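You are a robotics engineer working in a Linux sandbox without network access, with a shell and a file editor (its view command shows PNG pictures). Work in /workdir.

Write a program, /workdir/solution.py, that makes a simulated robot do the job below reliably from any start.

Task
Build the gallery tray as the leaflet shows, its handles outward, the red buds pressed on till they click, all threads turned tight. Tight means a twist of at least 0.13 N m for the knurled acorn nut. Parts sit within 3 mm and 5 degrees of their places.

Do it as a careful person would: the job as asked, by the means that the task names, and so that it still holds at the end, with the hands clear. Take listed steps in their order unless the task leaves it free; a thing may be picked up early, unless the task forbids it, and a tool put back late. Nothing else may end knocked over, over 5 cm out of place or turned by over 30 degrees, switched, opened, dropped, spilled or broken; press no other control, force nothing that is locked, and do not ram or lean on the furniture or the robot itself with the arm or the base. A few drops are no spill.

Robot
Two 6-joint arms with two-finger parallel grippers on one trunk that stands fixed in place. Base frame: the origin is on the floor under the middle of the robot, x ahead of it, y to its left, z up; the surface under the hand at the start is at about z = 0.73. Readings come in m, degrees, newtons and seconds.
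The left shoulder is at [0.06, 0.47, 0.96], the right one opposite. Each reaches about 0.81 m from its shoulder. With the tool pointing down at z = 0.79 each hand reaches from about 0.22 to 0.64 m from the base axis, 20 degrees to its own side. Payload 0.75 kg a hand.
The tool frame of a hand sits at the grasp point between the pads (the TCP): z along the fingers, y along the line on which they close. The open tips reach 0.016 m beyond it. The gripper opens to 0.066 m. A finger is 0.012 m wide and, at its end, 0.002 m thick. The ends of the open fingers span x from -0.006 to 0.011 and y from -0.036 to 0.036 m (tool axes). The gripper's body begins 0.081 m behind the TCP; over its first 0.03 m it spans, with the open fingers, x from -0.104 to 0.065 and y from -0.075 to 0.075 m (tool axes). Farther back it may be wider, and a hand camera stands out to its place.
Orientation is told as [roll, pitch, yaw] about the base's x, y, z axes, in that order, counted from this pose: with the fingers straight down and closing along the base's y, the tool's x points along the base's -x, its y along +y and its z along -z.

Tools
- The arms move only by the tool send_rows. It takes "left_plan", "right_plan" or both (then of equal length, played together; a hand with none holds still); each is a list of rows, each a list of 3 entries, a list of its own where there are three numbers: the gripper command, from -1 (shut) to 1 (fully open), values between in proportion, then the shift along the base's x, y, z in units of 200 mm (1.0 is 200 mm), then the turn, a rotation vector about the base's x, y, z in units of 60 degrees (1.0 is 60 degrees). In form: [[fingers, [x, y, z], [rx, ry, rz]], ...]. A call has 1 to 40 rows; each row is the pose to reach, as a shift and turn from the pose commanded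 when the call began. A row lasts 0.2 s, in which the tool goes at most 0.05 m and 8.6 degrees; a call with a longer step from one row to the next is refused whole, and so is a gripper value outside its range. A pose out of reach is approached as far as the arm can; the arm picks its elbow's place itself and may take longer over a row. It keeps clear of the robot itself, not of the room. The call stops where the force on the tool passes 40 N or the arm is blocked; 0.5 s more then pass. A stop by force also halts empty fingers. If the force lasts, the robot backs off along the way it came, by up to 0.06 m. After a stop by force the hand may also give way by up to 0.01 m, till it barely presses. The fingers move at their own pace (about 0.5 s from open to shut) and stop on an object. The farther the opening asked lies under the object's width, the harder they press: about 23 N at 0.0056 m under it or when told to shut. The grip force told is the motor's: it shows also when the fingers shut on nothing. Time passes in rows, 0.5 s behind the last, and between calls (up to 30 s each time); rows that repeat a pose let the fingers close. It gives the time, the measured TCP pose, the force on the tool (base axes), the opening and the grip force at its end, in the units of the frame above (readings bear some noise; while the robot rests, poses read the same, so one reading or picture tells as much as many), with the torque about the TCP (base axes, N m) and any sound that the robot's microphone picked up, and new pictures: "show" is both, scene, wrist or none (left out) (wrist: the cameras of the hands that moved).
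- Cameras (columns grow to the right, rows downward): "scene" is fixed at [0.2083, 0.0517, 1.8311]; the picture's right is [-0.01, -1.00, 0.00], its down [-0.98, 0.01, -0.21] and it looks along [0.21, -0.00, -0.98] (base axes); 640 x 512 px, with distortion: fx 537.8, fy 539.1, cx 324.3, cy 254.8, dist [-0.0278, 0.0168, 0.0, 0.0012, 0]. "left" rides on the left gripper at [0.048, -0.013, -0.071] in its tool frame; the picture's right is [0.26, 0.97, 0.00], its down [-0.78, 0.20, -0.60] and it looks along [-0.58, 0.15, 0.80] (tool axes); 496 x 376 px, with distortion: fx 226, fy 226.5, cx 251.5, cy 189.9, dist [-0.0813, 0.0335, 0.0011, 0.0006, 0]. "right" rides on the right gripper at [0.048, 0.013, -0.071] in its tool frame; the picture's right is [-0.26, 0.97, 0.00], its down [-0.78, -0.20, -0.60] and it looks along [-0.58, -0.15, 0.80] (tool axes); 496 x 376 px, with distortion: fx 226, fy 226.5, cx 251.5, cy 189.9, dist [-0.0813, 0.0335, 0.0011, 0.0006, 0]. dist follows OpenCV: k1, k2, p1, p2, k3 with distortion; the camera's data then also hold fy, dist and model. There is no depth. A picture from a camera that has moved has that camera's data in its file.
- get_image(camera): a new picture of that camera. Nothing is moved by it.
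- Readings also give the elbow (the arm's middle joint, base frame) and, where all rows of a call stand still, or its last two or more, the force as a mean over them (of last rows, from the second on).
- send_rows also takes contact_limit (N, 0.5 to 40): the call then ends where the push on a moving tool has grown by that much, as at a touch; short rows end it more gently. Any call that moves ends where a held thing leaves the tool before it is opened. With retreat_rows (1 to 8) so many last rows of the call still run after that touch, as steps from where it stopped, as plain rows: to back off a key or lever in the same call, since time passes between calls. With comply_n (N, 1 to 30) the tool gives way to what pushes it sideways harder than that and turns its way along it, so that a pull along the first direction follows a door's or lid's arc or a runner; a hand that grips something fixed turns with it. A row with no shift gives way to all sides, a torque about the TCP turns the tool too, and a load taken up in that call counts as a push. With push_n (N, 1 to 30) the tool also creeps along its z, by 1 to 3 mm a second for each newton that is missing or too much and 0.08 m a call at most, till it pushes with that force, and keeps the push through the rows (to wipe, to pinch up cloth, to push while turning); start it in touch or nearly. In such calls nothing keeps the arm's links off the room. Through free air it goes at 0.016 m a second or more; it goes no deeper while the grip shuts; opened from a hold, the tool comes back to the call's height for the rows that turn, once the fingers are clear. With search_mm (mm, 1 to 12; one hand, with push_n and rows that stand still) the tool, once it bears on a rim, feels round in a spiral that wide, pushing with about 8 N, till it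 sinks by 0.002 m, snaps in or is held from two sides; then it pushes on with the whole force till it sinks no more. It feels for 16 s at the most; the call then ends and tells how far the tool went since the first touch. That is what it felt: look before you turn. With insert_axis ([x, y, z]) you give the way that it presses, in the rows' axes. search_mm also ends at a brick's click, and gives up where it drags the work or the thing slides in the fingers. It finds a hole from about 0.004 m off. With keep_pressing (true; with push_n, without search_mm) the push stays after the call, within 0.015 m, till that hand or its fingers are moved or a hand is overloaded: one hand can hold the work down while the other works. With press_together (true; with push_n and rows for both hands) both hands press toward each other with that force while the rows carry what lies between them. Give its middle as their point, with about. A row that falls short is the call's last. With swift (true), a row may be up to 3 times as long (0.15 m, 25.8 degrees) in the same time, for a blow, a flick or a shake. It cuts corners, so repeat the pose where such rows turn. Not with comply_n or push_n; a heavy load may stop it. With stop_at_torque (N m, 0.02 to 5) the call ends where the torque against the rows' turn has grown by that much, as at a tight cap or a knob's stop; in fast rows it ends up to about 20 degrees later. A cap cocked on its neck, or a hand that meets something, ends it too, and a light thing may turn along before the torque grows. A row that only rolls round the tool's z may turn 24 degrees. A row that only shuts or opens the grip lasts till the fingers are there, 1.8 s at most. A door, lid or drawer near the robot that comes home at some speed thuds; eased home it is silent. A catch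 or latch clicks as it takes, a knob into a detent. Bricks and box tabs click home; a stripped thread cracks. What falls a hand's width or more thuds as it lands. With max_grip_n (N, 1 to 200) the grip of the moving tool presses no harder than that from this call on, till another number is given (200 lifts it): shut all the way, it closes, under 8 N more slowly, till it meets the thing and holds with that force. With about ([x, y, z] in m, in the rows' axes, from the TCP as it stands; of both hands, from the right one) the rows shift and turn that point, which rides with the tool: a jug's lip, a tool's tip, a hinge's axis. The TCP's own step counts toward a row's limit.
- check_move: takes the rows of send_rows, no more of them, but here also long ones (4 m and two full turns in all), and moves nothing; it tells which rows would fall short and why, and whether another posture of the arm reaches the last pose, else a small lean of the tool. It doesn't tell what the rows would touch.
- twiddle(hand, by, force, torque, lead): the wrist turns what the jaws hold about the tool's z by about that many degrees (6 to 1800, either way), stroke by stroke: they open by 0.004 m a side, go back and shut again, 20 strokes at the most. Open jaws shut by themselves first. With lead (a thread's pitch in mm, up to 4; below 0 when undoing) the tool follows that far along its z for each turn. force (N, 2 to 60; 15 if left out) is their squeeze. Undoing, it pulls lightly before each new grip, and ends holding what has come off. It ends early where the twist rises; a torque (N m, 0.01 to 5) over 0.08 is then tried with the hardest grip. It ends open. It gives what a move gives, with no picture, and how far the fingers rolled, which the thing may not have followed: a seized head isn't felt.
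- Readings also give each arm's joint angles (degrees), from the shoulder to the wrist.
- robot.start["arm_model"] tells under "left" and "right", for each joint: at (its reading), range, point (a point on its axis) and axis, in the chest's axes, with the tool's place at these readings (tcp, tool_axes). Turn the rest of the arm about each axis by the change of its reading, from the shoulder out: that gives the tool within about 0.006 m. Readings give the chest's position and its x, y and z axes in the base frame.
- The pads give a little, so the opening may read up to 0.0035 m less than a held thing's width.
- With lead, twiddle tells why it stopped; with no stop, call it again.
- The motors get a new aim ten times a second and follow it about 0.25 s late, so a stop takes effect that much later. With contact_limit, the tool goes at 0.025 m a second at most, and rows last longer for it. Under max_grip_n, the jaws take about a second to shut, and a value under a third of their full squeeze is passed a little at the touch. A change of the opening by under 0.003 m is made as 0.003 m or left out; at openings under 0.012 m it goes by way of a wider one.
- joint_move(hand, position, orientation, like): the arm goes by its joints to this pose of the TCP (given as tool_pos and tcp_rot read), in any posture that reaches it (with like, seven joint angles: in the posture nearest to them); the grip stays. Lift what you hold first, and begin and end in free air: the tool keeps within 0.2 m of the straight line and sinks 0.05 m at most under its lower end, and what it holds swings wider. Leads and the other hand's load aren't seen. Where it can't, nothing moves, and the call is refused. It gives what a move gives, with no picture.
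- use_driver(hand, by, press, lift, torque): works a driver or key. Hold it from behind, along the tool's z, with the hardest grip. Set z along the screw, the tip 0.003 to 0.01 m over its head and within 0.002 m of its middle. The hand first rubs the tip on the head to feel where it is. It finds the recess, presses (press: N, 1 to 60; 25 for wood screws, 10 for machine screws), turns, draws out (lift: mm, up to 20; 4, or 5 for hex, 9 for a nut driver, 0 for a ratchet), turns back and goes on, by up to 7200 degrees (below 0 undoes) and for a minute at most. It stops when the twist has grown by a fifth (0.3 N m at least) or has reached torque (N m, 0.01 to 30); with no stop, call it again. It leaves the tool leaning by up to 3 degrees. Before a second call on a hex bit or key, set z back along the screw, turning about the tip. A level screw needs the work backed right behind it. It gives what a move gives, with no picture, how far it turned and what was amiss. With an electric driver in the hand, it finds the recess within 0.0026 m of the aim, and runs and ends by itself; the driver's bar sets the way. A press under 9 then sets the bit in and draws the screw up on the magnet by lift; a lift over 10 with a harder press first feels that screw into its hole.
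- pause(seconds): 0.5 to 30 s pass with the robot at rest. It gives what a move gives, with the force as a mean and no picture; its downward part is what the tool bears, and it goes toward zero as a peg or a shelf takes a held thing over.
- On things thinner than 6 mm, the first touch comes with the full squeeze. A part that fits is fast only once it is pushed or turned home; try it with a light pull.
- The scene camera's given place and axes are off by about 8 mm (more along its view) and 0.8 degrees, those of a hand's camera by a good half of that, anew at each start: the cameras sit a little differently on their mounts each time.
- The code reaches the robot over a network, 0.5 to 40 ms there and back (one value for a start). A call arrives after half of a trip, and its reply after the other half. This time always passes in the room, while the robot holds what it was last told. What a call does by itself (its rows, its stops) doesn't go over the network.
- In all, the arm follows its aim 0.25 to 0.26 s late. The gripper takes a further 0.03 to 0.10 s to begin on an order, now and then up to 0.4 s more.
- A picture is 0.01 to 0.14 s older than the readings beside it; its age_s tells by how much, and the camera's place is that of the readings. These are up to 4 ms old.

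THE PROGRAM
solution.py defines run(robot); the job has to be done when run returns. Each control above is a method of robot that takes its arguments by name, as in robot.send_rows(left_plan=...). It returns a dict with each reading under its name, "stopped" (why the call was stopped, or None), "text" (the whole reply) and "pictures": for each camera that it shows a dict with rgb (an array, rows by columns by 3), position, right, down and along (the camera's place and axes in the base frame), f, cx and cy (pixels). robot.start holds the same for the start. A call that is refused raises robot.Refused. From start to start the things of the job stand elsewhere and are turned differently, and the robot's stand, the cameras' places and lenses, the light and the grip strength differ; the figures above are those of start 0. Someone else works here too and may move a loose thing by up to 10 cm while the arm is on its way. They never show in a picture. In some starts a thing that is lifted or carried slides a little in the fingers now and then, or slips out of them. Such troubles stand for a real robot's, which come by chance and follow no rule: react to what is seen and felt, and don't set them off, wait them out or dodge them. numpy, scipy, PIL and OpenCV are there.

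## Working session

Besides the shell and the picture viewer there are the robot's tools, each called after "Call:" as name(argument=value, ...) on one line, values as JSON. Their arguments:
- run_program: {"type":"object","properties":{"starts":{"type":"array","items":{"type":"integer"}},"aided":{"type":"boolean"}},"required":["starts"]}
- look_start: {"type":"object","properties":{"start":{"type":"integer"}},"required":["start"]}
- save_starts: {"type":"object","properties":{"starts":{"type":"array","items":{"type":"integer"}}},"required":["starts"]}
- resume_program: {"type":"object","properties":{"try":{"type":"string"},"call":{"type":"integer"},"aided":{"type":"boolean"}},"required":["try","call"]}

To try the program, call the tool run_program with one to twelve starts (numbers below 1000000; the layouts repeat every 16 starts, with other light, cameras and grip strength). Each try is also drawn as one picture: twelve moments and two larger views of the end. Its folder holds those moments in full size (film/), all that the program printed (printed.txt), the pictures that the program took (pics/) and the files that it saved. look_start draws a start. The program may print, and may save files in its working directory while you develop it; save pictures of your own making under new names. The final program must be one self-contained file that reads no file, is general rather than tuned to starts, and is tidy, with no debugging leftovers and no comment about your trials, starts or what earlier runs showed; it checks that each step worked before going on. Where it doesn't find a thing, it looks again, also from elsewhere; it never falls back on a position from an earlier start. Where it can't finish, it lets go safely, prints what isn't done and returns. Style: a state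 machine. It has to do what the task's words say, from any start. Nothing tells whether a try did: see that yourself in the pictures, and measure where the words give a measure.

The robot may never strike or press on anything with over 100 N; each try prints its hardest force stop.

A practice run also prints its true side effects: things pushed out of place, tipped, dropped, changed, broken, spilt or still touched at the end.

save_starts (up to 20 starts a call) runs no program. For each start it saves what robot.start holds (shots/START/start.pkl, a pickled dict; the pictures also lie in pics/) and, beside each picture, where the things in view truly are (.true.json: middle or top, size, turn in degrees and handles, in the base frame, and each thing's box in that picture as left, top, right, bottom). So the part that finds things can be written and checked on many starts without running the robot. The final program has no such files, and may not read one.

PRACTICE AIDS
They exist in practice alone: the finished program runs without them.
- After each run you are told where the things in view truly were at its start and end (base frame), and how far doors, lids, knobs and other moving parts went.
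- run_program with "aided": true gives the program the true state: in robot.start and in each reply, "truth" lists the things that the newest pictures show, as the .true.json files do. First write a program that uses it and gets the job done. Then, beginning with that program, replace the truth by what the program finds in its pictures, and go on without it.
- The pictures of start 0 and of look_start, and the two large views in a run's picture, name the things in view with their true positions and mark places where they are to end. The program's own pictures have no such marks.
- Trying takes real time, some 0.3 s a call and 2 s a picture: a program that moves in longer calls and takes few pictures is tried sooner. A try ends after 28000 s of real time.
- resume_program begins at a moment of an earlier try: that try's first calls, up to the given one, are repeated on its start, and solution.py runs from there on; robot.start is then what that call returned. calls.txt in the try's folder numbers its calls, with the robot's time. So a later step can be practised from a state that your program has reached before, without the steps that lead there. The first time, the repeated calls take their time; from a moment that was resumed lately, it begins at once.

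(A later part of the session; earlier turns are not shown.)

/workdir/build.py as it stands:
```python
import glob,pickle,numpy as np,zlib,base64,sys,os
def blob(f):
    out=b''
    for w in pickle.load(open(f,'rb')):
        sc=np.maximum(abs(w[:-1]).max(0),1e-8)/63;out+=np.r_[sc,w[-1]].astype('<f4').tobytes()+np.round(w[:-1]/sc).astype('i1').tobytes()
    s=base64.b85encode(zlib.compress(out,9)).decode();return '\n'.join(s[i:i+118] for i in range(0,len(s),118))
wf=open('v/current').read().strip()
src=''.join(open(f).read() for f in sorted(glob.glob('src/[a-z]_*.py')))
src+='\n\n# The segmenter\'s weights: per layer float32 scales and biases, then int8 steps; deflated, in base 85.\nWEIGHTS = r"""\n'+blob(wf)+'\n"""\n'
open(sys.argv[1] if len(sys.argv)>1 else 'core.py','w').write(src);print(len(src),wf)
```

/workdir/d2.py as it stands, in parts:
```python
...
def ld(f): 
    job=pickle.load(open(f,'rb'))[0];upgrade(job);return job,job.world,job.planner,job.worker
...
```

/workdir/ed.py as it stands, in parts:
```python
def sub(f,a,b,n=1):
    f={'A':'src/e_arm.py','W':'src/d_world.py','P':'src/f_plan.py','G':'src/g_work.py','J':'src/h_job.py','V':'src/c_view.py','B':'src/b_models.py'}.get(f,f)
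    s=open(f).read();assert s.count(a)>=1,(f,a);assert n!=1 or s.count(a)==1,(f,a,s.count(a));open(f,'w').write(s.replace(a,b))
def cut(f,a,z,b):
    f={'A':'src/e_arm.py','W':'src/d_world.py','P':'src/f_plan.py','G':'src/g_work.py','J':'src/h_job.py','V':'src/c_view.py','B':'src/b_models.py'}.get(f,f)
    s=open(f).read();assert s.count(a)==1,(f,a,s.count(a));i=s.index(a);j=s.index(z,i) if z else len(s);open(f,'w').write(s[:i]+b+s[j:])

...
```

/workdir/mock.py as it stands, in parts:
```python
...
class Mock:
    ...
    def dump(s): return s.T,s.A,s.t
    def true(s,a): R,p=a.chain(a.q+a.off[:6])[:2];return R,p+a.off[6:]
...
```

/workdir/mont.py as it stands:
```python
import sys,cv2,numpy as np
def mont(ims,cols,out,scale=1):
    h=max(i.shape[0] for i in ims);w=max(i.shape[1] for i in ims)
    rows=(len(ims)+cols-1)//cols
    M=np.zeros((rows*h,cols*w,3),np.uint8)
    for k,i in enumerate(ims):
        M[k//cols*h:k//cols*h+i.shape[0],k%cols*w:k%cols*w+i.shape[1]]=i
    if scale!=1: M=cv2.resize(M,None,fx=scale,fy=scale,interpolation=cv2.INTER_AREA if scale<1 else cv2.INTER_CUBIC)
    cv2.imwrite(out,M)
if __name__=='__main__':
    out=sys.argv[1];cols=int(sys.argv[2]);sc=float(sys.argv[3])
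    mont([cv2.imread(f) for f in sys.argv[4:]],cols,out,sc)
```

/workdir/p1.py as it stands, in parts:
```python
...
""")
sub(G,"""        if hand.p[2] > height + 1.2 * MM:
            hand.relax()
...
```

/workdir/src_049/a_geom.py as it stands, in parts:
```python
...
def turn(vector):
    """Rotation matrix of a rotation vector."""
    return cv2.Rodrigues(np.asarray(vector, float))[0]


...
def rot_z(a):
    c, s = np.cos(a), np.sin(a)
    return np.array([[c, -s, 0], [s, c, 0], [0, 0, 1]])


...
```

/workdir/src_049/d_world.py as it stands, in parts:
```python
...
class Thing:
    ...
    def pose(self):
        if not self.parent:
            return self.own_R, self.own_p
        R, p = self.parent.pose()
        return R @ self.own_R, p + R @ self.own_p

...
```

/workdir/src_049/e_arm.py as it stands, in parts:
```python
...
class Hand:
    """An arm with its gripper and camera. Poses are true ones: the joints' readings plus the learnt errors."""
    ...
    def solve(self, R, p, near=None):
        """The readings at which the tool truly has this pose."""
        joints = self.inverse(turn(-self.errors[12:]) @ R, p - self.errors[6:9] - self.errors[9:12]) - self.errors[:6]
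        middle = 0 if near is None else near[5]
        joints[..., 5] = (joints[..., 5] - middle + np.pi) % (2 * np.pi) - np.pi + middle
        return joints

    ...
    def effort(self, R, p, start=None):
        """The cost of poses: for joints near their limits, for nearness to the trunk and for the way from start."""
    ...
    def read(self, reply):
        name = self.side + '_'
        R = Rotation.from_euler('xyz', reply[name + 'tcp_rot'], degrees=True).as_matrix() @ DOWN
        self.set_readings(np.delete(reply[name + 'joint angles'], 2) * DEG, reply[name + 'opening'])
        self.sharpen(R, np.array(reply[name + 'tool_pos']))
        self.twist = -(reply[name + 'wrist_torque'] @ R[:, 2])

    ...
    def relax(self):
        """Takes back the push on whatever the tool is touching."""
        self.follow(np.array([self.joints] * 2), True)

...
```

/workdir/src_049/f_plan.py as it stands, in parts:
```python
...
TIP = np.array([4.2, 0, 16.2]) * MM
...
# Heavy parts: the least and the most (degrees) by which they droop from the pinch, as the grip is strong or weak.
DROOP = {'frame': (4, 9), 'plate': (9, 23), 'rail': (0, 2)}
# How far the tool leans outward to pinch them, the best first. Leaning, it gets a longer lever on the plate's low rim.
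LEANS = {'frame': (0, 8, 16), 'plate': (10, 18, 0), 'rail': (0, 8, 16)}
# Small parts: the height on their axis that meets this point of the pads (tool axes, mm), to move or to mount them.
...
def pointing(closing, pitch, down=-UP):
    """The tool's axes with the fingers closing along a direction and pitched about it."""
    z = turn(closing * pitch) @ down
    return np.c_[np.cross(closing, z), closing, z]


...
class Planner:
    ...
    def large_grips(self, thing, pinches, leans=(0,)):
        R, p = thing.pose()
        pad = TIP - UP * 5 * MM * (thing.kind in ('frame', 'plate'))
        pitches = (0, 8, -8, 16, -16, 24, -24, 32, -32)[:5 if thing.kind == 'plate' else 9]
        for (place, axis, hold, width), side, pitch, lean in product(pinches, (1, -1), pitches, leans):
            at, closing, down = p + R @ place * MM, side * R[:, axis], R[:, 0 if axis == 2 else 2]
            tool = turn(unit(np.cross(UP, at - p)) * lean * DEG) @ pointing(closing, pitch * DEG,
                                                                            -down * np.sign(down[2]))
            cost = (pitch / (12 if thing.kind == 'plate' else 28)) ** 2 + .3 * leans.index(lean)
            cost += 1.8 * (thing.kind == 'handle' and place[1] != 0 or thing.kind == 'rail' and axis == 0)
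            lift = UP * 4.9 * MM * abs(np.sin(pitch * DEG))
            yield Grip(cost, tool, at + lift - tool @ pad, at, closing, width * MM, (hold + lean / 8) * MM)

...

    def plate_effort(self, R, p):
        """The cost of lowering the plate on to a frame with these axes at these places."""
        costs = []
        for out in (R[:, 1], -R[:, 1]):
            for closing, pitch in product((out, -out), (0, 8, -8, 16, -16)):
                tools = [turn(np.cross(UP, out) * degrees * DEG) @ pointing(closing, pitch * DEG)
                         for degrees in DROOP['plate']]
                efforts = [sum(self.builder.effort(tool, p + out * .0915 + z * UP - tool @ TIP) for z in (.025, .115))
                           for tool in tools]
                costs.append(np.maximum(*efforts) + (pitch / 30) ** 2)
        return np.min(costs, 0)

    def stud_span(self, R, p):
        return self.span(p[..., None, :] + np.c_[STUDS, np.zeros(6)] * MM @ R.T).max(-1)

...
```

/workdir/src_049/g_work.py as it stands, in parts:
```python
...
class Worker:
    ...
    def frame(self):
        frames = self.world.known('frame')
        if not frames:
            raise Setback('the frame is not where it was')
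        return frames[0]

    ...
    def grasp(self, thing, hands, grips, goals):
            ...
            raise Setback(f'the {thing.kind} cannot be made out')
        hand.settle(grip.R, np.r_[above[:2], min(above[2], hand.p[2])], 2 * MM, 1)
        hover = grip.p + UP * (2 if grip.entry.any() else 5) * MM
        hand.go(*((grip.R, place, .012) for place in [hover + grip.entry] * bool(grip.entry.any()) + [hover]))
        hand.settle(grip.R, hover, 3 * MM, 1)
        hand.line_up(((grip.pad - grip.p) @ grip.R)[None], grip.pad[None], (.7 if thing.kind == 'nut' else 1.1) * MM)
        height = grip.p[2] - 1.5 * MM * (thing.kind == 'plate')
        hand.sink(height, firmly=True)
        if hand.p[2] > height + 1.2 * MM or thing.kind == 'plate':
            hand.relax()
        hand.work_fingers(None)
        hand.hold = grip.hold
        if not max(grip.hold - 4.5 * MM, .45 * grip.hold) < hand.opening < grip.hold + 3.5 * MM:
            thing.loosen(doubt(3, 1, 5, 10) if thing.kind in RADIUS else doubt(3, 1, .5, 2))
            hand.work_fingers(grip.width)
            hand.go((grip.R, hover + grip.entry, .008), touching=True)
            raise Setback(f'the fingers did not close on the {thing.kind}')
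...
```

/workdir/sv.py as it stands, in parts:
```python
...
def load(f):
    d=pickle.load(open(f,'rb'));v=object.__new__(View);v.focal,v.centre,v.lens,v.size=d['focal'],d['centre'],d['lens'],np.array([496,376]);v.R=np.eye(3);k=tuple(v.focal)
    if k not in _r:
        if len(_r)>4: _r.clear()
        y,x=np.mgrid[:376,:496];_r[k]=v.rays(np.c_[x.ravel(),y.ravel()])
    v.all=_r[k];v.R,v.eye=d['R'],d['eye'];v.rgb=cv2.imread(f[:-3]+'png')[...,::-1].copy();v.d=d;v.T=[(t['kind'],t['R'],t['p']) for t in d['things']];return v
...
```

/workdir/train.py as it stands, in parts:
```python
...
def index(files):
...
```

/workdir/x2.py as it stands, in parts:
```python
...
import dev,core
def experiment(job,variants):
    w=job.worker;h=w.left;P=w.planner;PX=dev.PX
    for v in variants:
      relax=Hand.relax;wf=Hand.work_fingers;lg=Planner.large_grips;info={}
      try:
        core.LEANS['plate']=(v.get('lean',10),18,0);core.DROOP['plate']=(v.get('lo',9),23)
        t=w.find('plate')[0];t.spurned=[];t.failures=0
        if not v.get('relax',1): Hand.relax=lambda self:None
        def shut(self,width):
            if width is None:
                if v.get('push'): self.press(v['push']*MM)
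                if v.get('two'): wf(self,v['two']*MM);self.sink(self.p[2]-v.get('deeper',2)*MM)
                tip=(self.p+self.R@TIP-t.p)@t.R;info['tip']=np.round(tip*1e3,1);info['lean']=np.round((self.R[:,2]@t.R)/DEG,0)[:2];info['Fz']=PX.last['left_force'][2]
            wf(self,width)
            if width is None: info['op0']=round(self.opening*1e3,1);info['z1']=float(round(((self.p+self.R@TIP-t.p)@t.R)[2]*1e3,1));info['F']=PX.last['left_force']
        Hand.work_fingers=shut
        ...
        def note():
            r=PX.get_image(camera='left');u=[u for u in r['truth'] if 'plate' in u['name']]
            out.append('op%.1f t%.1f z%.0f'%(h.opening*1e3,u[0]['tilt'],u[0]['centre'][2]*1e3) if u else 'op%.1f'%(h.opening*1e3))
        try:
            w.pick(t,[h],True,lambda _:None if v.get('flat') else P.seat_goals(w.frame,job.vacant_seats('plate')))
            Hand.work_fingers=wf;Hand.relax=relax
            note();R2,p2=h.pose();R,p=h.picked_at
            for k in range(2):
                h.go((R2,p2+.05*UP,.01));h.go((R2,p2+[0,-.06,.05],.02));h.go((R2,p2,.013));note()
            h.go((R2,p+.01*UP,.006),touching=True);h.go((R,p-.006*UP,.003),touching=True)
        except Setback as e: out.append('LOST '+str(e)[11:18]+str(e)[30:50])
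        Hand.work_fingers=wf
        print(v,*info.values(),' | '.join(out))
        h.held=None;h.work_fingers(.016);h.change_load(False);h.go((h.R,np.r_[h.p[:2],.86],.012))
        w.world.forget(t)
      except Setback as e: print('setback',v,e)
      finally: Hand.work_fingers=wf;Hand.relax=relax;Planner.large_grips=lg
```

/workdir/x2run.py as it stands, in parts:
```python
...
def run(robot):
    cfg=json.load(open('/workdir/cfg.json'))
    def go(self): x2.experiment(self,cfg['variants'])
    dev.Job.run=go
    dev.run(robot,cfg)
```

```bash
cd /workdir; cat runs/048_start73/printed.txt runs/047_start68/printed.txt runs/046_start87/printed.txt; cat d2.py; cat > d4.py <<'EOF'
from d2 import *
job=ld('runs/044_start87/ck/0055.pkl');w=job.worker;P=w.planner;h=w.left
R,p=w.frame.pose();print(p)
for out in (R[:,1],-R[:,1]):
  if out[0]>0: continue
  for closing in (out,-out):
    for pitch in (0,4,-4,8,-8):
      row=[]
      for d in (5,9,12,16,20,23):
        tool=turn(np.cross(UP,out)*d*DEG)@pointing(closing,pitch*DEG)
        row.append([np.round(h.solve(tool,p+out*.0915+z*UP-tool@TIP)/DEG)[[2,3,4,5]].astype(int).tolist() for z in (.115,)])
      print(np.round(closing),pitch,row)
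EOF
python d4.py
```

```text
lean 12 carry 12 two 0 F 32.6 op4.3 t0.0 z747 | op4.3 t1.0 z790 | op4.3 t0.0 z800 | op4.3 t0.0 z799
lean 12 carry 4 two 0 F 32.5 op4.3 t0.0 z747 | op4.0 t8.0 z779 | op4.0 t7.0 z787 | op4.0 t7.0 z787
lean 16 carry 12 two 0 F 32.8 op5.0 t0.0 z747 | op4.6 t3.0 z786 | op4.6 t2.0 z795 | op4.6 t2.0 z795
lean 8 carry 8 two 0 F 33.4 op3.6 t0.0 z747 | op3.6 t1.0 z790 | op3.6 t1.0 z800 | op3.6 t1.0 z799
lean 12 carry 12 two 0 F 32.9 op4.3 t0.0 z747 | op4.3 t1.0 z791 | op4.3 t0.0 z798 | op4.3 t0.0 z797
state plate calls 158 sim 246s real 270s cpu 6s setbacks 0
lean 12 carry 15 two 0 F 20.5 op4.5 t0.0 z747 | op6.2 t7.0 z780 | op6.3 t7.0 z787 | op6.4 t8.0 z786
lean 12 carry 15 two 0 F 21.3 op4.5 t0.0 z747 | op6.2 t8.0 z778 | op6.4 t8.0 z786 | op6.5 t9.0 z784
setback 16 stopped in row 1 (left hand): the force on the tool passed its limit at 40 N (the readings are from after the stop); the commanded pose is now the measured one
lean 8 carry 15 two 0 F 21.0 op3.9 t0.0 z747 | op6.3 t8.0 z779 | op6.4 t7.0 z786 | op6.5 t8.0 z785
lean 20 carry 20 two 0 F 21.1 op6.0 t0.0 z747 | op6.6 t4.0 z786 | op6.7 t4.0 z791 | op6.8 t4.0 z791
lean 0 carry 12 two 0 F 16.2 op2.7 t0.0 z747 | op6.8 t14.0 z769 | LOST stopped in row 5 (le
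state plate calls 150 sim 206s real 248s cpu 7s setbacks 0
lean 13 carry 15 two 0 F 25.2 op4.7 t0.0 z747 | op5.5 t3.0 z786 | op5.5 t2.0 z795 | op5.5 t3.0 z794 | op5.5 t3.0 z793
lean 13 carry 15 two 0 F 25.8 op4.7 t0.0 z747 | op5.5 t3.0 z785 | op5.5 t3.0 z796 | op5.5 t4.0 z793 | op5.5 t4.0 z792
lean 8 carry 15 two 0 F 24.8 op3.9 t0.0 z747 | op5.5 t3.0 z786 | op5.5 t2.0 z794 | op5.5 t3.0 z795 | op5.5 t3.0 z794
lean 18 carry 18 two 0 F 25.0 op5.5 t0.0 z747 | op5.5 t2.0 z788 | op5.9 t1.0 z798 | op5.9 t1.0 z796 | op5.9 t1.0 z796
lean 13 carry 12 two 0 F 25.0 op4.7 t0.0 z747 | op5.1 t6.0 z782 | op5.5 t5.0 z790 | op5.5 t6.0 z790 | op5.5 t6.0 z788
lean 0 carry 12 two 0 F 24.9 op4.7 t0.0 z747 | op5.5 t5.0 z784 | op5.5 t5.0 z792 | op5.5 t5.0 z793 | op5.5 t6.0 z790
state plate calls 219 sim 334s real 450s cpu 9s setbacks 0
from dev import *
import glob,__main__
class Obj: pass
class Arm: pass
__main__.Obj,__main__.Arm=Obj,Arm
def ld(f): 
    job=pickle.load(open(f,'rb'))[0];upgrade(job);return job,job.world,job.planner,job.worker
if __name__=='__main__':
  for f in sys.argv[1:]:
    job,W,P,w=ld(f);t=W.known('plate')[0];h=w.left;goals=P.seat_goals(w.frame,job.open_seats('plate'));ob=P.obstacles(t)
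    print(f,short(w.frame),heading(w.frame.R[:,0])/DEG,short(t),'effort',P.plate_effort(*w.frame.pose()))
    for g in P.grips(t,True):
        e=h.effort(g.R,g.p)
        if e==np.inf: continue
        out=[]
        for d in(1,12,23):
            R,p=drooped(*t.pose(),g.pad,d);Rs,ps,_=goals.tool_poses(g.R.T@R,(p-g.p)@g.R);k=np.argmin(P.span(ps))
            out.append('%.1f q%s/%d c%.1f'%(P.best_goal(h,g.R.T@R,(p-g.p)@g.R,g.hold,goals,h.solve(g.R,g.p),ob)[0],np.round(h.solve(Rs[k],ps[k])/DEG).astype(int)[1:],h.solve(Rs[k],ps[k]+goals.rise*UP)[2]/DEG,P.crowding(Rs[k],ps[k],g.hold+.006,ob.points,.001)))
        print(short(g.pad),'%.1f %.1f %.1f'%(g.cost,e,P.crowding(g.R,P.off_the_floor(g).p,g.width,ob.points)),out)Traceback (most recent call last):
  File "/workdir/d4.py", line 2, in <module>
    job=ld('runs/044_start87/ck/0055.pkl');w=job.worker;P=w.planner;h=w.left
                                             ^^^^^^^^^^
AttributeError: 'tuple' object has no attribute 'worker'
```

```bash
cd /workdir; sed -i "s/job=ld('runs\/044_start87\/ck\/0055.pkl');/job=ld('runs\/044_start87\/ck\/0055.pkl')[0];/" d4.py; python d4.py; cat mall.sh; sed -n 1,60p lay.py | head -40
```

```text
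[0.6 0.  0.7]
[-1.  0. -0.] 0 [[[11, -3, 99, 132]], [[31, -6, 86, 134]], [[38, -9, 80, 136]], [[46, -12, 74, 139]], [[52, -16, 68, 142]], [[56, -19, 65, 144]]]
[-1.  0. -0.] 4 [[[31, 0, 86, 132]], [[40, -3, 78, 133]], [[46, -6, 73, 135]], [[52, -9, 68, 137]], [[57, -13, 62, 140]], [[61, -17, 59, 143]]]
[-1.  0. -0.] -4 [[[11, -6, 101, 133]], [[11, -9, 99, 134]], [[28, -11, 88, 136]], [[38, -15, 81, 139]], [[45, -18, 75, 143]], [[50, -21, 71, 145]]]
[-1.  0. -0.] 8 [[[40, 3, 79, 130]], [[47, 0, 72, 131]], [[52, -2, 67, 132]], [[57, -6, 62, 135]], [[62, -10, 57, 138]], [[65, -14, 53, 141]]]
[-1.  0. -0.] -8 [[[11, -9, 104, 133]], [[11, -12, 102, 134]], [[11, -14, 100, 135]], [[27, -17, 89, 139]], [[37, -21, 82, 143]], [[42, -23, 78, 146]]]
[ 1. -0.  0.] 0 [[[11, -3, 99, -47]], [[23, -6, 90, -46]], [[33, -9, 83, -44]], [[42, -12, 76, -41]], [[48, -16, 70, -38]], [[52, -19, 66, -36]]]
[ 1. -0.  0.] 4 [[[11, -6, 101, -46]], [[11, -9, 99, -46]], [[16, -11, 94, -44]], [[32, -15, 83, -41]], [[41, -18, 77, -38]], [[46, -21, 73, -35]]]
[ 1. -0.  0.] -4 [[[23, 0, 90, -48]], [[36, -3, 81, -46]], [[42, -6, 75, -45]], [[49, -9, 69, -43]], [[54, -13, 64, -40]], [[58, -17, 60, -37]]]
[ 1. -0.  0.] 8 [[[11, -9, 104, -46]], [[11, -12, 101, -45]], [[11, -14, 100, -44]], [[11, -17, 97, -43]], [[31, -20, 85, -38]], [[37, -23, 80, -35]]]
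[ 1. -0.  0.] -8 [[[35, 3, 81, -49]], [[44, 0, 74, -48]], [[49, -3, 69, -47]], [[55, -6, 63, -45]], [[60, -10, 58, -42]], [[63, -14, 54, -39]]]
#!/bin/bash
# mock on layouts given (default all), two at a time
L=${@:-$(seq 16 31)}; echo $L | tr ' ' '\n' | CFG='{"steps":0}' xargs -P2 -I{} sh -c 'python mock.py {} > mk/o{}.txt 2>&1'
for i in $L; do cat mk/o$i.txt | grep -v "^\[\]\|The tray is built\|(call" | cut -c1-200 | head -${N:-12}; done
import pickle,numpy as np,cv2,glob
from g0 import *
ims=[]
for s in range(16):
    P=pickle.load(open(glob.glob(f'v/00*start{s+16}.pkl')[0],'rb'));T={}
    st=pickle.load(open(f'shots/{s}/start.pkl','rb'))
    L=list(st['truth']) if 'truth' in st else []
    for c in P: L+=c.truth
    K=[]
    for t in L:
        if not any(t['name']==k['name'] and np.linalg.norm(np.subtract(t['centre'],k['centre']))<(.012 if t['size'][0]<.05 else .05) for k in K): K.append(t)
    im=np.full((215,480,3),255,'u1');U=lambda p:(int((.66-p[1])*420),int((.73-p[0])*420))
    def rect(c,R,a,b,col,th=1): cv2.polylines(im,[np.array([U(np.array(c)+R@[x*a,y*b,0]) for x,y in((1,1),(1,-1),(-1,-1),(-1,1))])],True,col,th)
    m=P[0].mat;rect(m.p,m.R,.438,.164,(0,160,0))
    for y in(.47,-.47): cv2.circle(im,U([.06,y]),int(.585*420),(200,200,200))
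    for t in K:
        n=t['name'];c=t['centre'];R=Rz(t['yaw'])
        if 'frame' in n: rect(c,R,.12,.08,(0,0,0),2)
        elif 'plate' in n: rect(c,R,.1325,.0925,(0,0,160),2)
        elif 'rail' in n: rect(c,R,.124,.079,(0,160,200),2)
        elif 'handle' in n: rect(c,R,.025,.054,(120,120,120));cv2.circle(im,U(c+R@[.02,0,0]),2,(0,0,0),-1)
        else:
            col={'balu':(255,0,0),'rose':(200,0,200),'knur':(0,170,255),'enam':(0,0,255)}.get(n[:4])
            if col: cv2.circle(im,U(c),4,col,-1 if t['tilt']<5 else 1)
    cv2.putText(im,str(s),(5,20),0,.6,(0,0,0));ims.append(im)
from mont import mont
mont(ims,3,'v/a.png')
```

```bash
cd /workdir; cat > d5.py <<'EOF'
from d2 import *
job,W,P,w=ld('runs/044_start87/ck/0055.pkl');h=w.left;h.errors[:]=0
def eff(R,p,droops,pitches,rise=.115):
    costs=[]
    for out in (R[:,1],-R[:,1]):
        for closing,pitch in product((out,-out),pitches):
            tools=[turn(np.cross(UP,out)*d*DEG)@pointing(closing,pitch*DEG) for d in droops]
            e=[sum(h.effort(t,p+out*.0915+z*UP-t@TIP) for z in (.025,rise)) for t in tools]
            costs.append(np.maximum(*e)+(pitch/30)**2)
    return float(np.min(costs))
for s in range(16):
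    st=pickle.load(open(f'shots/{s}/start.pkl','rb'))
    L=json.load(open(glob.glob(f'shots/{s}/pics/*scene*true.json')[0])) if 'truth' not in st else st['truth']
    L=L if isinstance(L,list) else L['things']
    f=[t for t in L if 'frame' in t['name']]
    if not f: print(s,'?');continue
    f=f[0];R=rot_z(f['yaw']*DEG);p=np.r_[f['centre'][:2],MAT_TOP]
    print(s,np.round(p[:2]*1e3),round(f['yaw']),'043 %.2f'%eff(R,p,(1,23),(0,8,-8,16,-16)),'049 %.2f'%eff(R,p,(9,23),(0,8,-8,16,-16)),*['flat%d %.2f'%(d,eff(R,p,(d,23),(0,))) for d in (11,13,15,17)],'p3 %.2f'%eff(R,p,(15,23),(0,3,-3)))
EOF
python d5.py
```

```text
0 [540.  45.] -90 043 0.08 049 0.04 flat11 0.00 flat13 0.00 flat15 0.00 flat17 0.00 p3 0.00
1 [540.  45.] -90 043 0.08 049 0.04 flat11 0.00 flat13 0.00 flat15 0.00 flat17 0.00 p3 0.00
2 [565.  80.] -10 043 0.28 049 0.19 flat11 inf flat13 inf flat15 inf flat17 0.85 p3 0.47
3 [562.  93.] 9 043 0.07 049 0.00 flat11 0.00 flat13 0.00 flat15 0.00 flat17 0.00 p3 0.00
4 [540.  95.] -90 043 0.00 049 0.00 flat11 0.00 flat13 0.00 flat15 0.00 flat17 0.00 p3 0.00
5 [585. 152.] 2 043 0.07 049 0.06 flat11 0.04 flat13 0.02 flat15 0.00 flat17 0.00 p3 0.00
6 [540.  45.] -90 043 0.08 049 0.04 flat11 0.00 flat13 0.00 flat15 0.00 flat17 0.00 p3 0.00
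7 [590.  45.] -90 043 0.42 049 0.17 flat11 0.52 flat13 0.33 flat15 0.16 flat17 0.12 p3 0.10
8 [540.  45.] -90 043 0.08 049 0.04 flat11 0.00 flat13 0.00 flat15 0.00 flat17 0.00 p3 0.00
9 [545.  53.] -89 043 0.07 049 0.03 flat11 0.00 flat13 0.00 flat15 0.00 flat17 0.00 p3 0.00
10 [578.  19.] 166 043 inf 049 1.16 flat11 inf flat13 inf flat15 inf flat17 inf p3 inf
11 [540.  45.] -90 043 0.08 049 0.04 flat11 0.00 flat13 0.00 flat15 0.00 flat17 0.00 p3 0.00
12 [540.  95.] -90 043 0.00 049 0.00 flat11 0.00 flat13 0.00 flat15 0.00 flat17 0.00 p3 0.00
13 [593.  87.] 179 043 0.35 049 0.28 flat11 inf flat13 inf flat15 inf flat17 0.83 p3 0.51
14 [618. 125.] 88 043 0.11 049 0.00 flat11 0.00 flat13 0.00 flat15 0.00 flat17 0.00 p3 0.00
15 [540.  45.] -90 043 0.08 049 0.04 flat11 0.00 flat13 0.00 flat15 0.00 flat17 0.00 p3 0.00
```

```bash
cd /workdir; python - <<'EOF'
from ed import *
sub(P,"'plate': (9, 23)","'plate': (13, 23)")
sub(P,"'plate': (10, 18, 0)","'plate': (14, 20, 6)")
sub(P,"cost = (pitch / (12 if thing.kind == 'plate' else 28)) ** 2 + .3 * leans.index(lean)","cost = (abs(pitch) / 3 if thing.kind == 'plate' else (pitch / 28) ** 2) + .3 * leans.index(lean)")
cut(P,"    def plate_effort(self, R, p):","    def stud_span(",'''    def plate_effort(self, R, p):
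        """The cost of lowering the plate, pinched squarely, on to a frame with these axes at these places."""
        costs = []
        for out, side in product((R[:, 1], -R[:, 1]), (1, -1)):
            tools = [turn(np.cross(UP, out) * degrees * DEG) @ pointing(side * out, 0) for degrees in DROOP['plate']]
            efforts = [sum(self.builder.effort(tool, p + out * .0915 + z * UP - tool @ TIP) for z in (.025, .115))
                       for tool in tools]
            costs.append(np.maximum(*efforts))
        return np.min(costs, 0)

''')
sub(G,"if hand.p[2] > height + 1.2 * MM or thing.kind == 'plate':","if hand.p[2] > height + 1.2 * MM:")
EOF
grep -n "plate_effort" -A12 src/f_plan.py | head -30; cat runs/049_start94/printed.txt | cut -c1-150; cat runs/049_start183/printed.txt | cut -c1-150; cat pm.py
```

```text
439:    def plate_effort(self, R, p):
440-        """The cost of lowering the plate, pinched squarely, on to a frame with these axes at these places."""
441-        costs = []
442-        for out, side in product((R[:, 1], -R[:, 1]), (1, -1)):
443-            tools = [turn(np.cross(UP, out) * degrees * DEG) @ pointing(side * out, 0) for degrees in DROOP['plate']]
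444-            efforts = [sum(self.builder.effort(tool, p + out * .0915 + z * UP - tool @ TIP) for z in (.025, .115))
445-                       for tool in tools]
446-            costs.append(np.maximum(*efforts))
447-        return np.min(costs, 0)
448-
449-    def stud_span(self, R, p):
450-        return self.span(p[..., None, :] + np.c_[STUDS, np.zeros(6)] * MM @ R.T).max(-1)
451-
--
461:                and self.plate_effort(R, p) < .55 and rail_gap > 4 * MM and plate_gap.min() > 0)
462-
463-    def blockers(self, way):
464-        hull = hull_of(way)
465-        return [t for t in self.world.loose('handle', *RADIUS) if room_for(t) / MAP_STEP > -max(
466-            cv2.pointPolygonTest(hull, (float(y), float(x)), True) for (y, x), in hull_of(t.cloud()))]
467-
468-    def way(self, *poses):
469-        """The outline that the plate, with the fingers at its ends, sweeps between these poses."""
470-        outline = np.array([(x * a, y * b, 0) for x, y in ((137, 97), (158, 15)) for a in (1, -1) for b in (1, -1)])
471-        return np.concatenate([p + outline * MM @ R.T for R, p in poses])
472-
473-    def staging_place(self, frame):
--
479:        costs = 2 * self.plate_effort(R, spots) + 3 * self.stud_span(R, spots) + 40 * np.maximum(.012 - gap.min(1), 0)
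480-        costs[(self.footing(R, spots) < 8 * MM) | (gap.min(1) <= 0)] = np.inf
Setback in step "handle": stopped in row 10 (left hand): the held thing left the tool; the commanded pose is now the measured one.
Setback in step "handle": stopped in row 24 (left hand): the held thing left the tool; the commanded pose is now the measured one.
Setback in step "handle": stopped in row 8 (left hand): the force on the tool passed its limit at 40 N (the readings are from after the stop); the com
Setback in step "handle": stopped in row 9 (left hand): the force on the tool passed its limit at 40 N (the readings are from after the stop); the com
Setback in step "handle": stopped in row 5 (left hand): the force on the tool passed its limit at 40 N (the readings are from after the stop); the com
Setback in step "handle": stopped in row 5 (left hand): the force on the tool passed its limit at 44 N (the readings are from after the stop); the com
Setback in step "handle": stopped in row 5 (left hand): the force on the tool passed its limit at 49 N (the readings are from after the stop); the com
Setback in step "handle": there is no way to take the handle.
Setback in step "handle": there is no way to take the handle.
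Setback in step "handle": there is no way to take the handle.
Setback in step "handle": stopped in row 5 (left hand): the force on the tool passed its limit at 46 N (the readings are from after the stop); the com
Setback in step "handle": stopped in row 5 (left hand): the force on the tool passed its limit at 46 N (the readings are from after the stop); the com
Setback in step "handle": stopped in row 5 (left hand): the force on the tool passed its limit at 46 N (the readings are from after the stop); the com
Setback in step "handle": there is no way to take the handle.
Setback in step "handle": there is no way to take the handle.
Setback in step "handle": the arm fell short of its aim.
Setback in step "handle": stopped in row 5 (left hand): the force on the tool passed its limit at 49 N (the readings are from after the stop); the com
Setback in step "handle": there is no way to take the handle.
Setback in step "handle": stopped in row 5 (left hand): the force on the tool passed its limit at 40 N (the readings are from after the stop); the com
Setback in step "handle": stopped in row 5 (left hand): the force on the tool passed its limit at 51 N (the readings are from after the stop); the com
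Setback in step "handle": stopped in row 5 (left hand): the force on the tool passed its limit at 47 N (the readings are from after the stop); the com
Setback in step "handle": stopped in row 5 (left hand): the force on the tool passed its limit at 52 N (the readings are from after the stop); the com
Setback in step "handle": stopped in row 5 (left hand): the force on the tool passed its limit at 48 N (the readings are from after the stop); the com
Setback in step "handle": stopped in row 5 (left hand): the force on the tool passed its limit at 45 N (the readings are from after the stop); the com
Giving up: the step "handle" does not work out.
Not done: 1 x handle, 4 x nut, 2 x rosette, 2 x bud
Setback in step "baluster": there is no way to take the baluster.
Setback in step "nut": the frame is not where it was.
Setback in step "draw": there is no way to take the plate.
Setback in step "draw": there is no way to take the plate.
Setback in step "draw": there is no way to take the plate.
Setback in step "draw": there is no way to take the plate.
Setback in step "nut": the nut is not where it was.
Setback in step "nut": there is no way to take the nut.
Setback in step "nut": the nut is not where it was.
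Giving up: no loose rosette is to be found.
Not done: 1 x rosette, 2 x bud
"""montage of a clean run's pictures: pm.py run t0 t1 [step] [cols] [crop]"""
import sys,glob,cv2,json,numpy as np
d='runs/'+sys.argv[1];t0,t1=map(float,sys.argv[2:4]);step=int(sys.argv[4]) if len(sys.argv)>4 else 1;cols=int(sys.argv[5]) if len(sys.argv)>5 else 5
C=[l.split() for l in open(d+'/calls.txt') if 'get_image' in l]
F=sorted([f for f in glob.glob(d+'/pics/*.png') if not f.split('/')[-1].startswith('000')],key=lambda s:int(s.split('/')[-1].split('_')[0]))
print(len(C),len(F));T=[]
for c,f in list(x for x in zip(C,F) if t0<=float(x[0][1])<=t1)[::step]:
    im=cv2.imread(f);W=1500//cols
    if len(sys.argv)>6: im=im[60:260,130:380]
    im=cv2.resize(im,(W,W*im.shape[0]//im.shape[1]),interpolation=cv2.INTER_AREA if W<im.shape[1] else cv2.INTER_CUBIC);cv2.putText(im,f"{c[0]} {float(c[1]):.0f}s {f.split('/')[-1][:-4]}",(3,14),0,.45,(0,255,255),1);T.append(im)
while len(T)%cols:T.append(T[0]*0)
cv2.imwrite('v/m.png',np.vstack([np.hstack(T[i:i+cols]) for i in range(0,len(T),cols)]))
```

```bash
cd /workdir; python - <<'EOF'
s=open('x2.py').read()
s=s.replace("core.LEANS['plate']=(v.get('lean',10),18,0);core.DROOP['plate']=(v.get('lo',9),23)","core.LEANS['plate']=(v.get('lean',14),20,6)")
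s=s.replace("if not v.get('relax',1): Hand.relax=lambda self:None","pass")
s=s.replace("            if width is None:\n","            if width is None:\n                if v.get('relax'): self.relax()\n",1)
s=s.replace("h.go((R2,p2+.05*UP,.01));h.go((R2,p2+[0,-.06,.05],.02));h.go((R2,p2,.013));note()","h.go((R2,p2+.09*UP,.01));h.go((R2,p2+[0,-.06,.09],.02));h.go((R2,p2+.09*UP,.02));h.go((R2,p2,.013));note()")
open('x2.py','w').write(s)
import json
json.dump({"resume":"/workdir/runs/042_start68/ck/0028.pkl","steps":0,"snap":0,"variants":[{},{},{},{},{"relax":1},{"relax":1},{"relax":1}]},open('cfg.json','w'))
EOF
python build.py; python pm.py 049_start94 850 1150 1 6; grep -n "" runs/049_start94/calls.txt | sed -n '1p;$p'
```

```text
455725 v/w9.pkl
121 121
1:1 1.2 s joint_move
556:556 845.0 s send_rowsTraceback (most recent call last):
  File "/workdir/pm.py", line 12, in <module>
    cv2.imwrite('v/m.png',np.vstack([np.hstack(T[i:i+cols]) for i in range(0,len(T),cols)]))
                          ~~~~~~~~~^^^^^^^^^^^^^^^^^^^^^^^^^^^^^^^^^^^^^^^^^^^^^^^^^^^^^^^^
    return _nx.concatenate(arrs, 0, dtype=dtype, casting=casting)
           ~~~~~~~~~~~~~~~^^^^^^^^^^^^^^^^^^^^^^^^^^^^^^^^^^^^^^^
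ValueError: need at least one array to concatenate
```

Call:
resume_program(try="042_start68", call=28, aided=true)

```text
start 68: the program ran to its end; ended at 326 s after 183 calls; force stops 0; side effects: none; picture: runs/052_start68/film.png
truly, at the start (base frame, m): cast foot frame middle [0.54, 0.095, 0.779], turned -90.0 degrees; chased oblong plate middle [0.54, 0.388, 0.747], turned -90.0 degrees; baluster middle [0.403, 0.225, 0.755], turned -90.0 degrees; baluster middle [0.325, 0.241, 0.755], turned -26.0 degrees; baluster middle [0.352, 0.344, 0.755], turned 171.0 degrees; baluster middle [0.301, 0.059, 0.745], turned -31.0 degrees; baluster middle [0.298, 0.189, 0.745], turned 63.0 degrees; baluster middle [0.39, 0.381, 0.755], turned -179.0 degrees; gallery rail middle [0.54, -0.202, 0.751], turned -90.0 degrees; scroll handle middle [0.375, -0.297, 0.756], turned 179.0 degrees; scroll handle middle [0.341, 0.496, 0.756], turned -35.0 degrees; rosette middle [0.403, -0.04, 0.744], turned -90.0 degrees; rosette middle [0.305, -0.048, 0.741], turned 116.0 degrees; knurled acorn nut middle [0.33, 0.001, 0.749], turned 119.0 degrees; knurled acorn nut middle [0.381, -0.198, 0.749], turned 134.0 degrees; knurled acorn nut middle [0.289, -0.131, 0.739], turned -108.0 degrees
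truly, at the end (base frame, m): cast foot frame middle [0.54, 0.095, 0.779], turned -90.0 degrees; chased oblong plate middle [0.567, 0.39, 0.747], turned -90.0 degrees; baluster middle [0.403, 0.225, 0.755], turned -90.0 degrees; baluster middle [0.325, 0.241, 0.755], turned -26.0 degrees; baluster middle [0.352, 0.344, 0.755], turned 171.0 degrees; baluster middle [0.301, 0.059, 0.745], turned -31.0 degrees; baluster middle [0.298, 0.189, 0.745], turned 63.0 degrees; baluster middle [0.39, 0.381, 0.755], turned -179.0 degrees; gallery rail middle [0.54, -0.202, 0.751], turned -90.0 degrees; scroll handle middle [0.375, -0.297, 0.756], turned 179.0 degrees; scroll handle middle [0.341, 0.496, 0.756], turned -36.0 degrees; rosette middle [0.403, -0.04, 0.744], turned -90.0 degrees; rosette middle [0.305, -0.049, 0.741], turned 116.0 degrees; knurled acorn nut middle [0.332, 0.002, 0.749], turned 30.0 degrees; knurled acorn nut middle [0.383, -0.196, 0.749], turned 45.0 degrees; knurled acorn nut middle [0.289, -0.131, 0.739], turned -108.0 degrees
{} [ 1.3 89.3  2.2] [ -0. -14.] 4.3 4.8 2.3 [-2.9, 0.5, 7.7] op6.3 t5.0 z785 | op6.4 t5.0 z785 | op6.6 t6.0 z784
{} [ 0.4 90.2  2. ] [ -0. -14.] 6.8 4.9 2.2 [-4.2, 0.8, 9.9] op6.3 t5.0 z783 | op6.4 t5.0 z784 | op6.6 t6.0 z783
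{} [-0.9 89.9  2.3] [ -0. -14.] 6.5 4.9 2.4 [-4.5, 1.1, 9.9] op6.2 t5.0 z783 | op6.3 t6.0 z782 | op6.5 t7.0 z781
{} [ 0.2 88.9  1.9] [ -0. -15.] 6.8 5.0 1.9 [-2.2, -0.1, 8.9] op6.2 t4.0 z784 | op6.4 t4.0 z785 | op6.5 t5.0 z783
{'relax': 1} [-0.2 89.7  2.1] [ -0. -14.] 2.6 4.8 2.3 [1.2, -0.7, 1.2] op6.2 t4.0 z785 | op6.4 t5.0 z784 | op6.5 t5.0 z784
{'relax': 1} [ 0.6 90.7  2.4] [  0. -14.] 0.0 4.8 2.5 [-0.2, 0.5, -0.2] op6.3 t5.0 z783 | op6.5 t6.0 z784 | op6.6 t6.0 z782
{'relax': 1} [-0.2 90.6  2.2] [ -0. -14.] 1.6 4.7 2.4 [0.8, 0.3, 1.4] op6.3 t5.0 z782 | op6.4 t5.0 z784 | op6.6 t7.0 z781
state plate calls 211 sim 326s real 726s cpu 11s setbacks 0
```

```bash
cd /workdir; grep -n "get_image" runs/049_start94/calls.txt | tail -60 | awk '{printf "%s:%s ", $1,$2}'; rm -f v/m.png; python pm.py 049_start94 560 850 1 7
```

```text
246:246:342.4 256:256:353.9 258:258:358.8 265:265:368.9 272:272:381.9 278:278:393.8 286:286:409.6 293:293:418.0 296:296:425.4 302:302:432.5 305:305:442.0 311:311:449.1 314:314:455.8 316:316:457.4 318:318:458.8 320:320:460.1 324:324:463.8 326:326:469.7 332:332:476.2 334:334:479.4 340:340:489.7 342:342:491.0 344:344:492.2 346:346:493.3 349:349:496.0 354:354:501.5 357:357:510.3 365:365:525.8 370:370:531.2 373:373:540.8 383:383:555.8 385:385:560.6 396:396:577.6 398:398:583.7 411:411:603.0 422:422:620.9 429:429:632.4 436:436:642.9 443:443:653.7 445:445:660.2 449:449:667.6 453:453:674.3 455:455:681.7 457:457:684.1 462:462:692.1 469:469:702.5 476:476:712.5 483:483:722.8 485:485:729.1 489:489:735.4 493:493:744.3 500:500:755.2 507:507:765.4 509:509:772.0 513:513:780.4 520:520:791.5 527:527:802.0 534:534:812.4 541:541:822.9 548:548:833.0 121 121
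```

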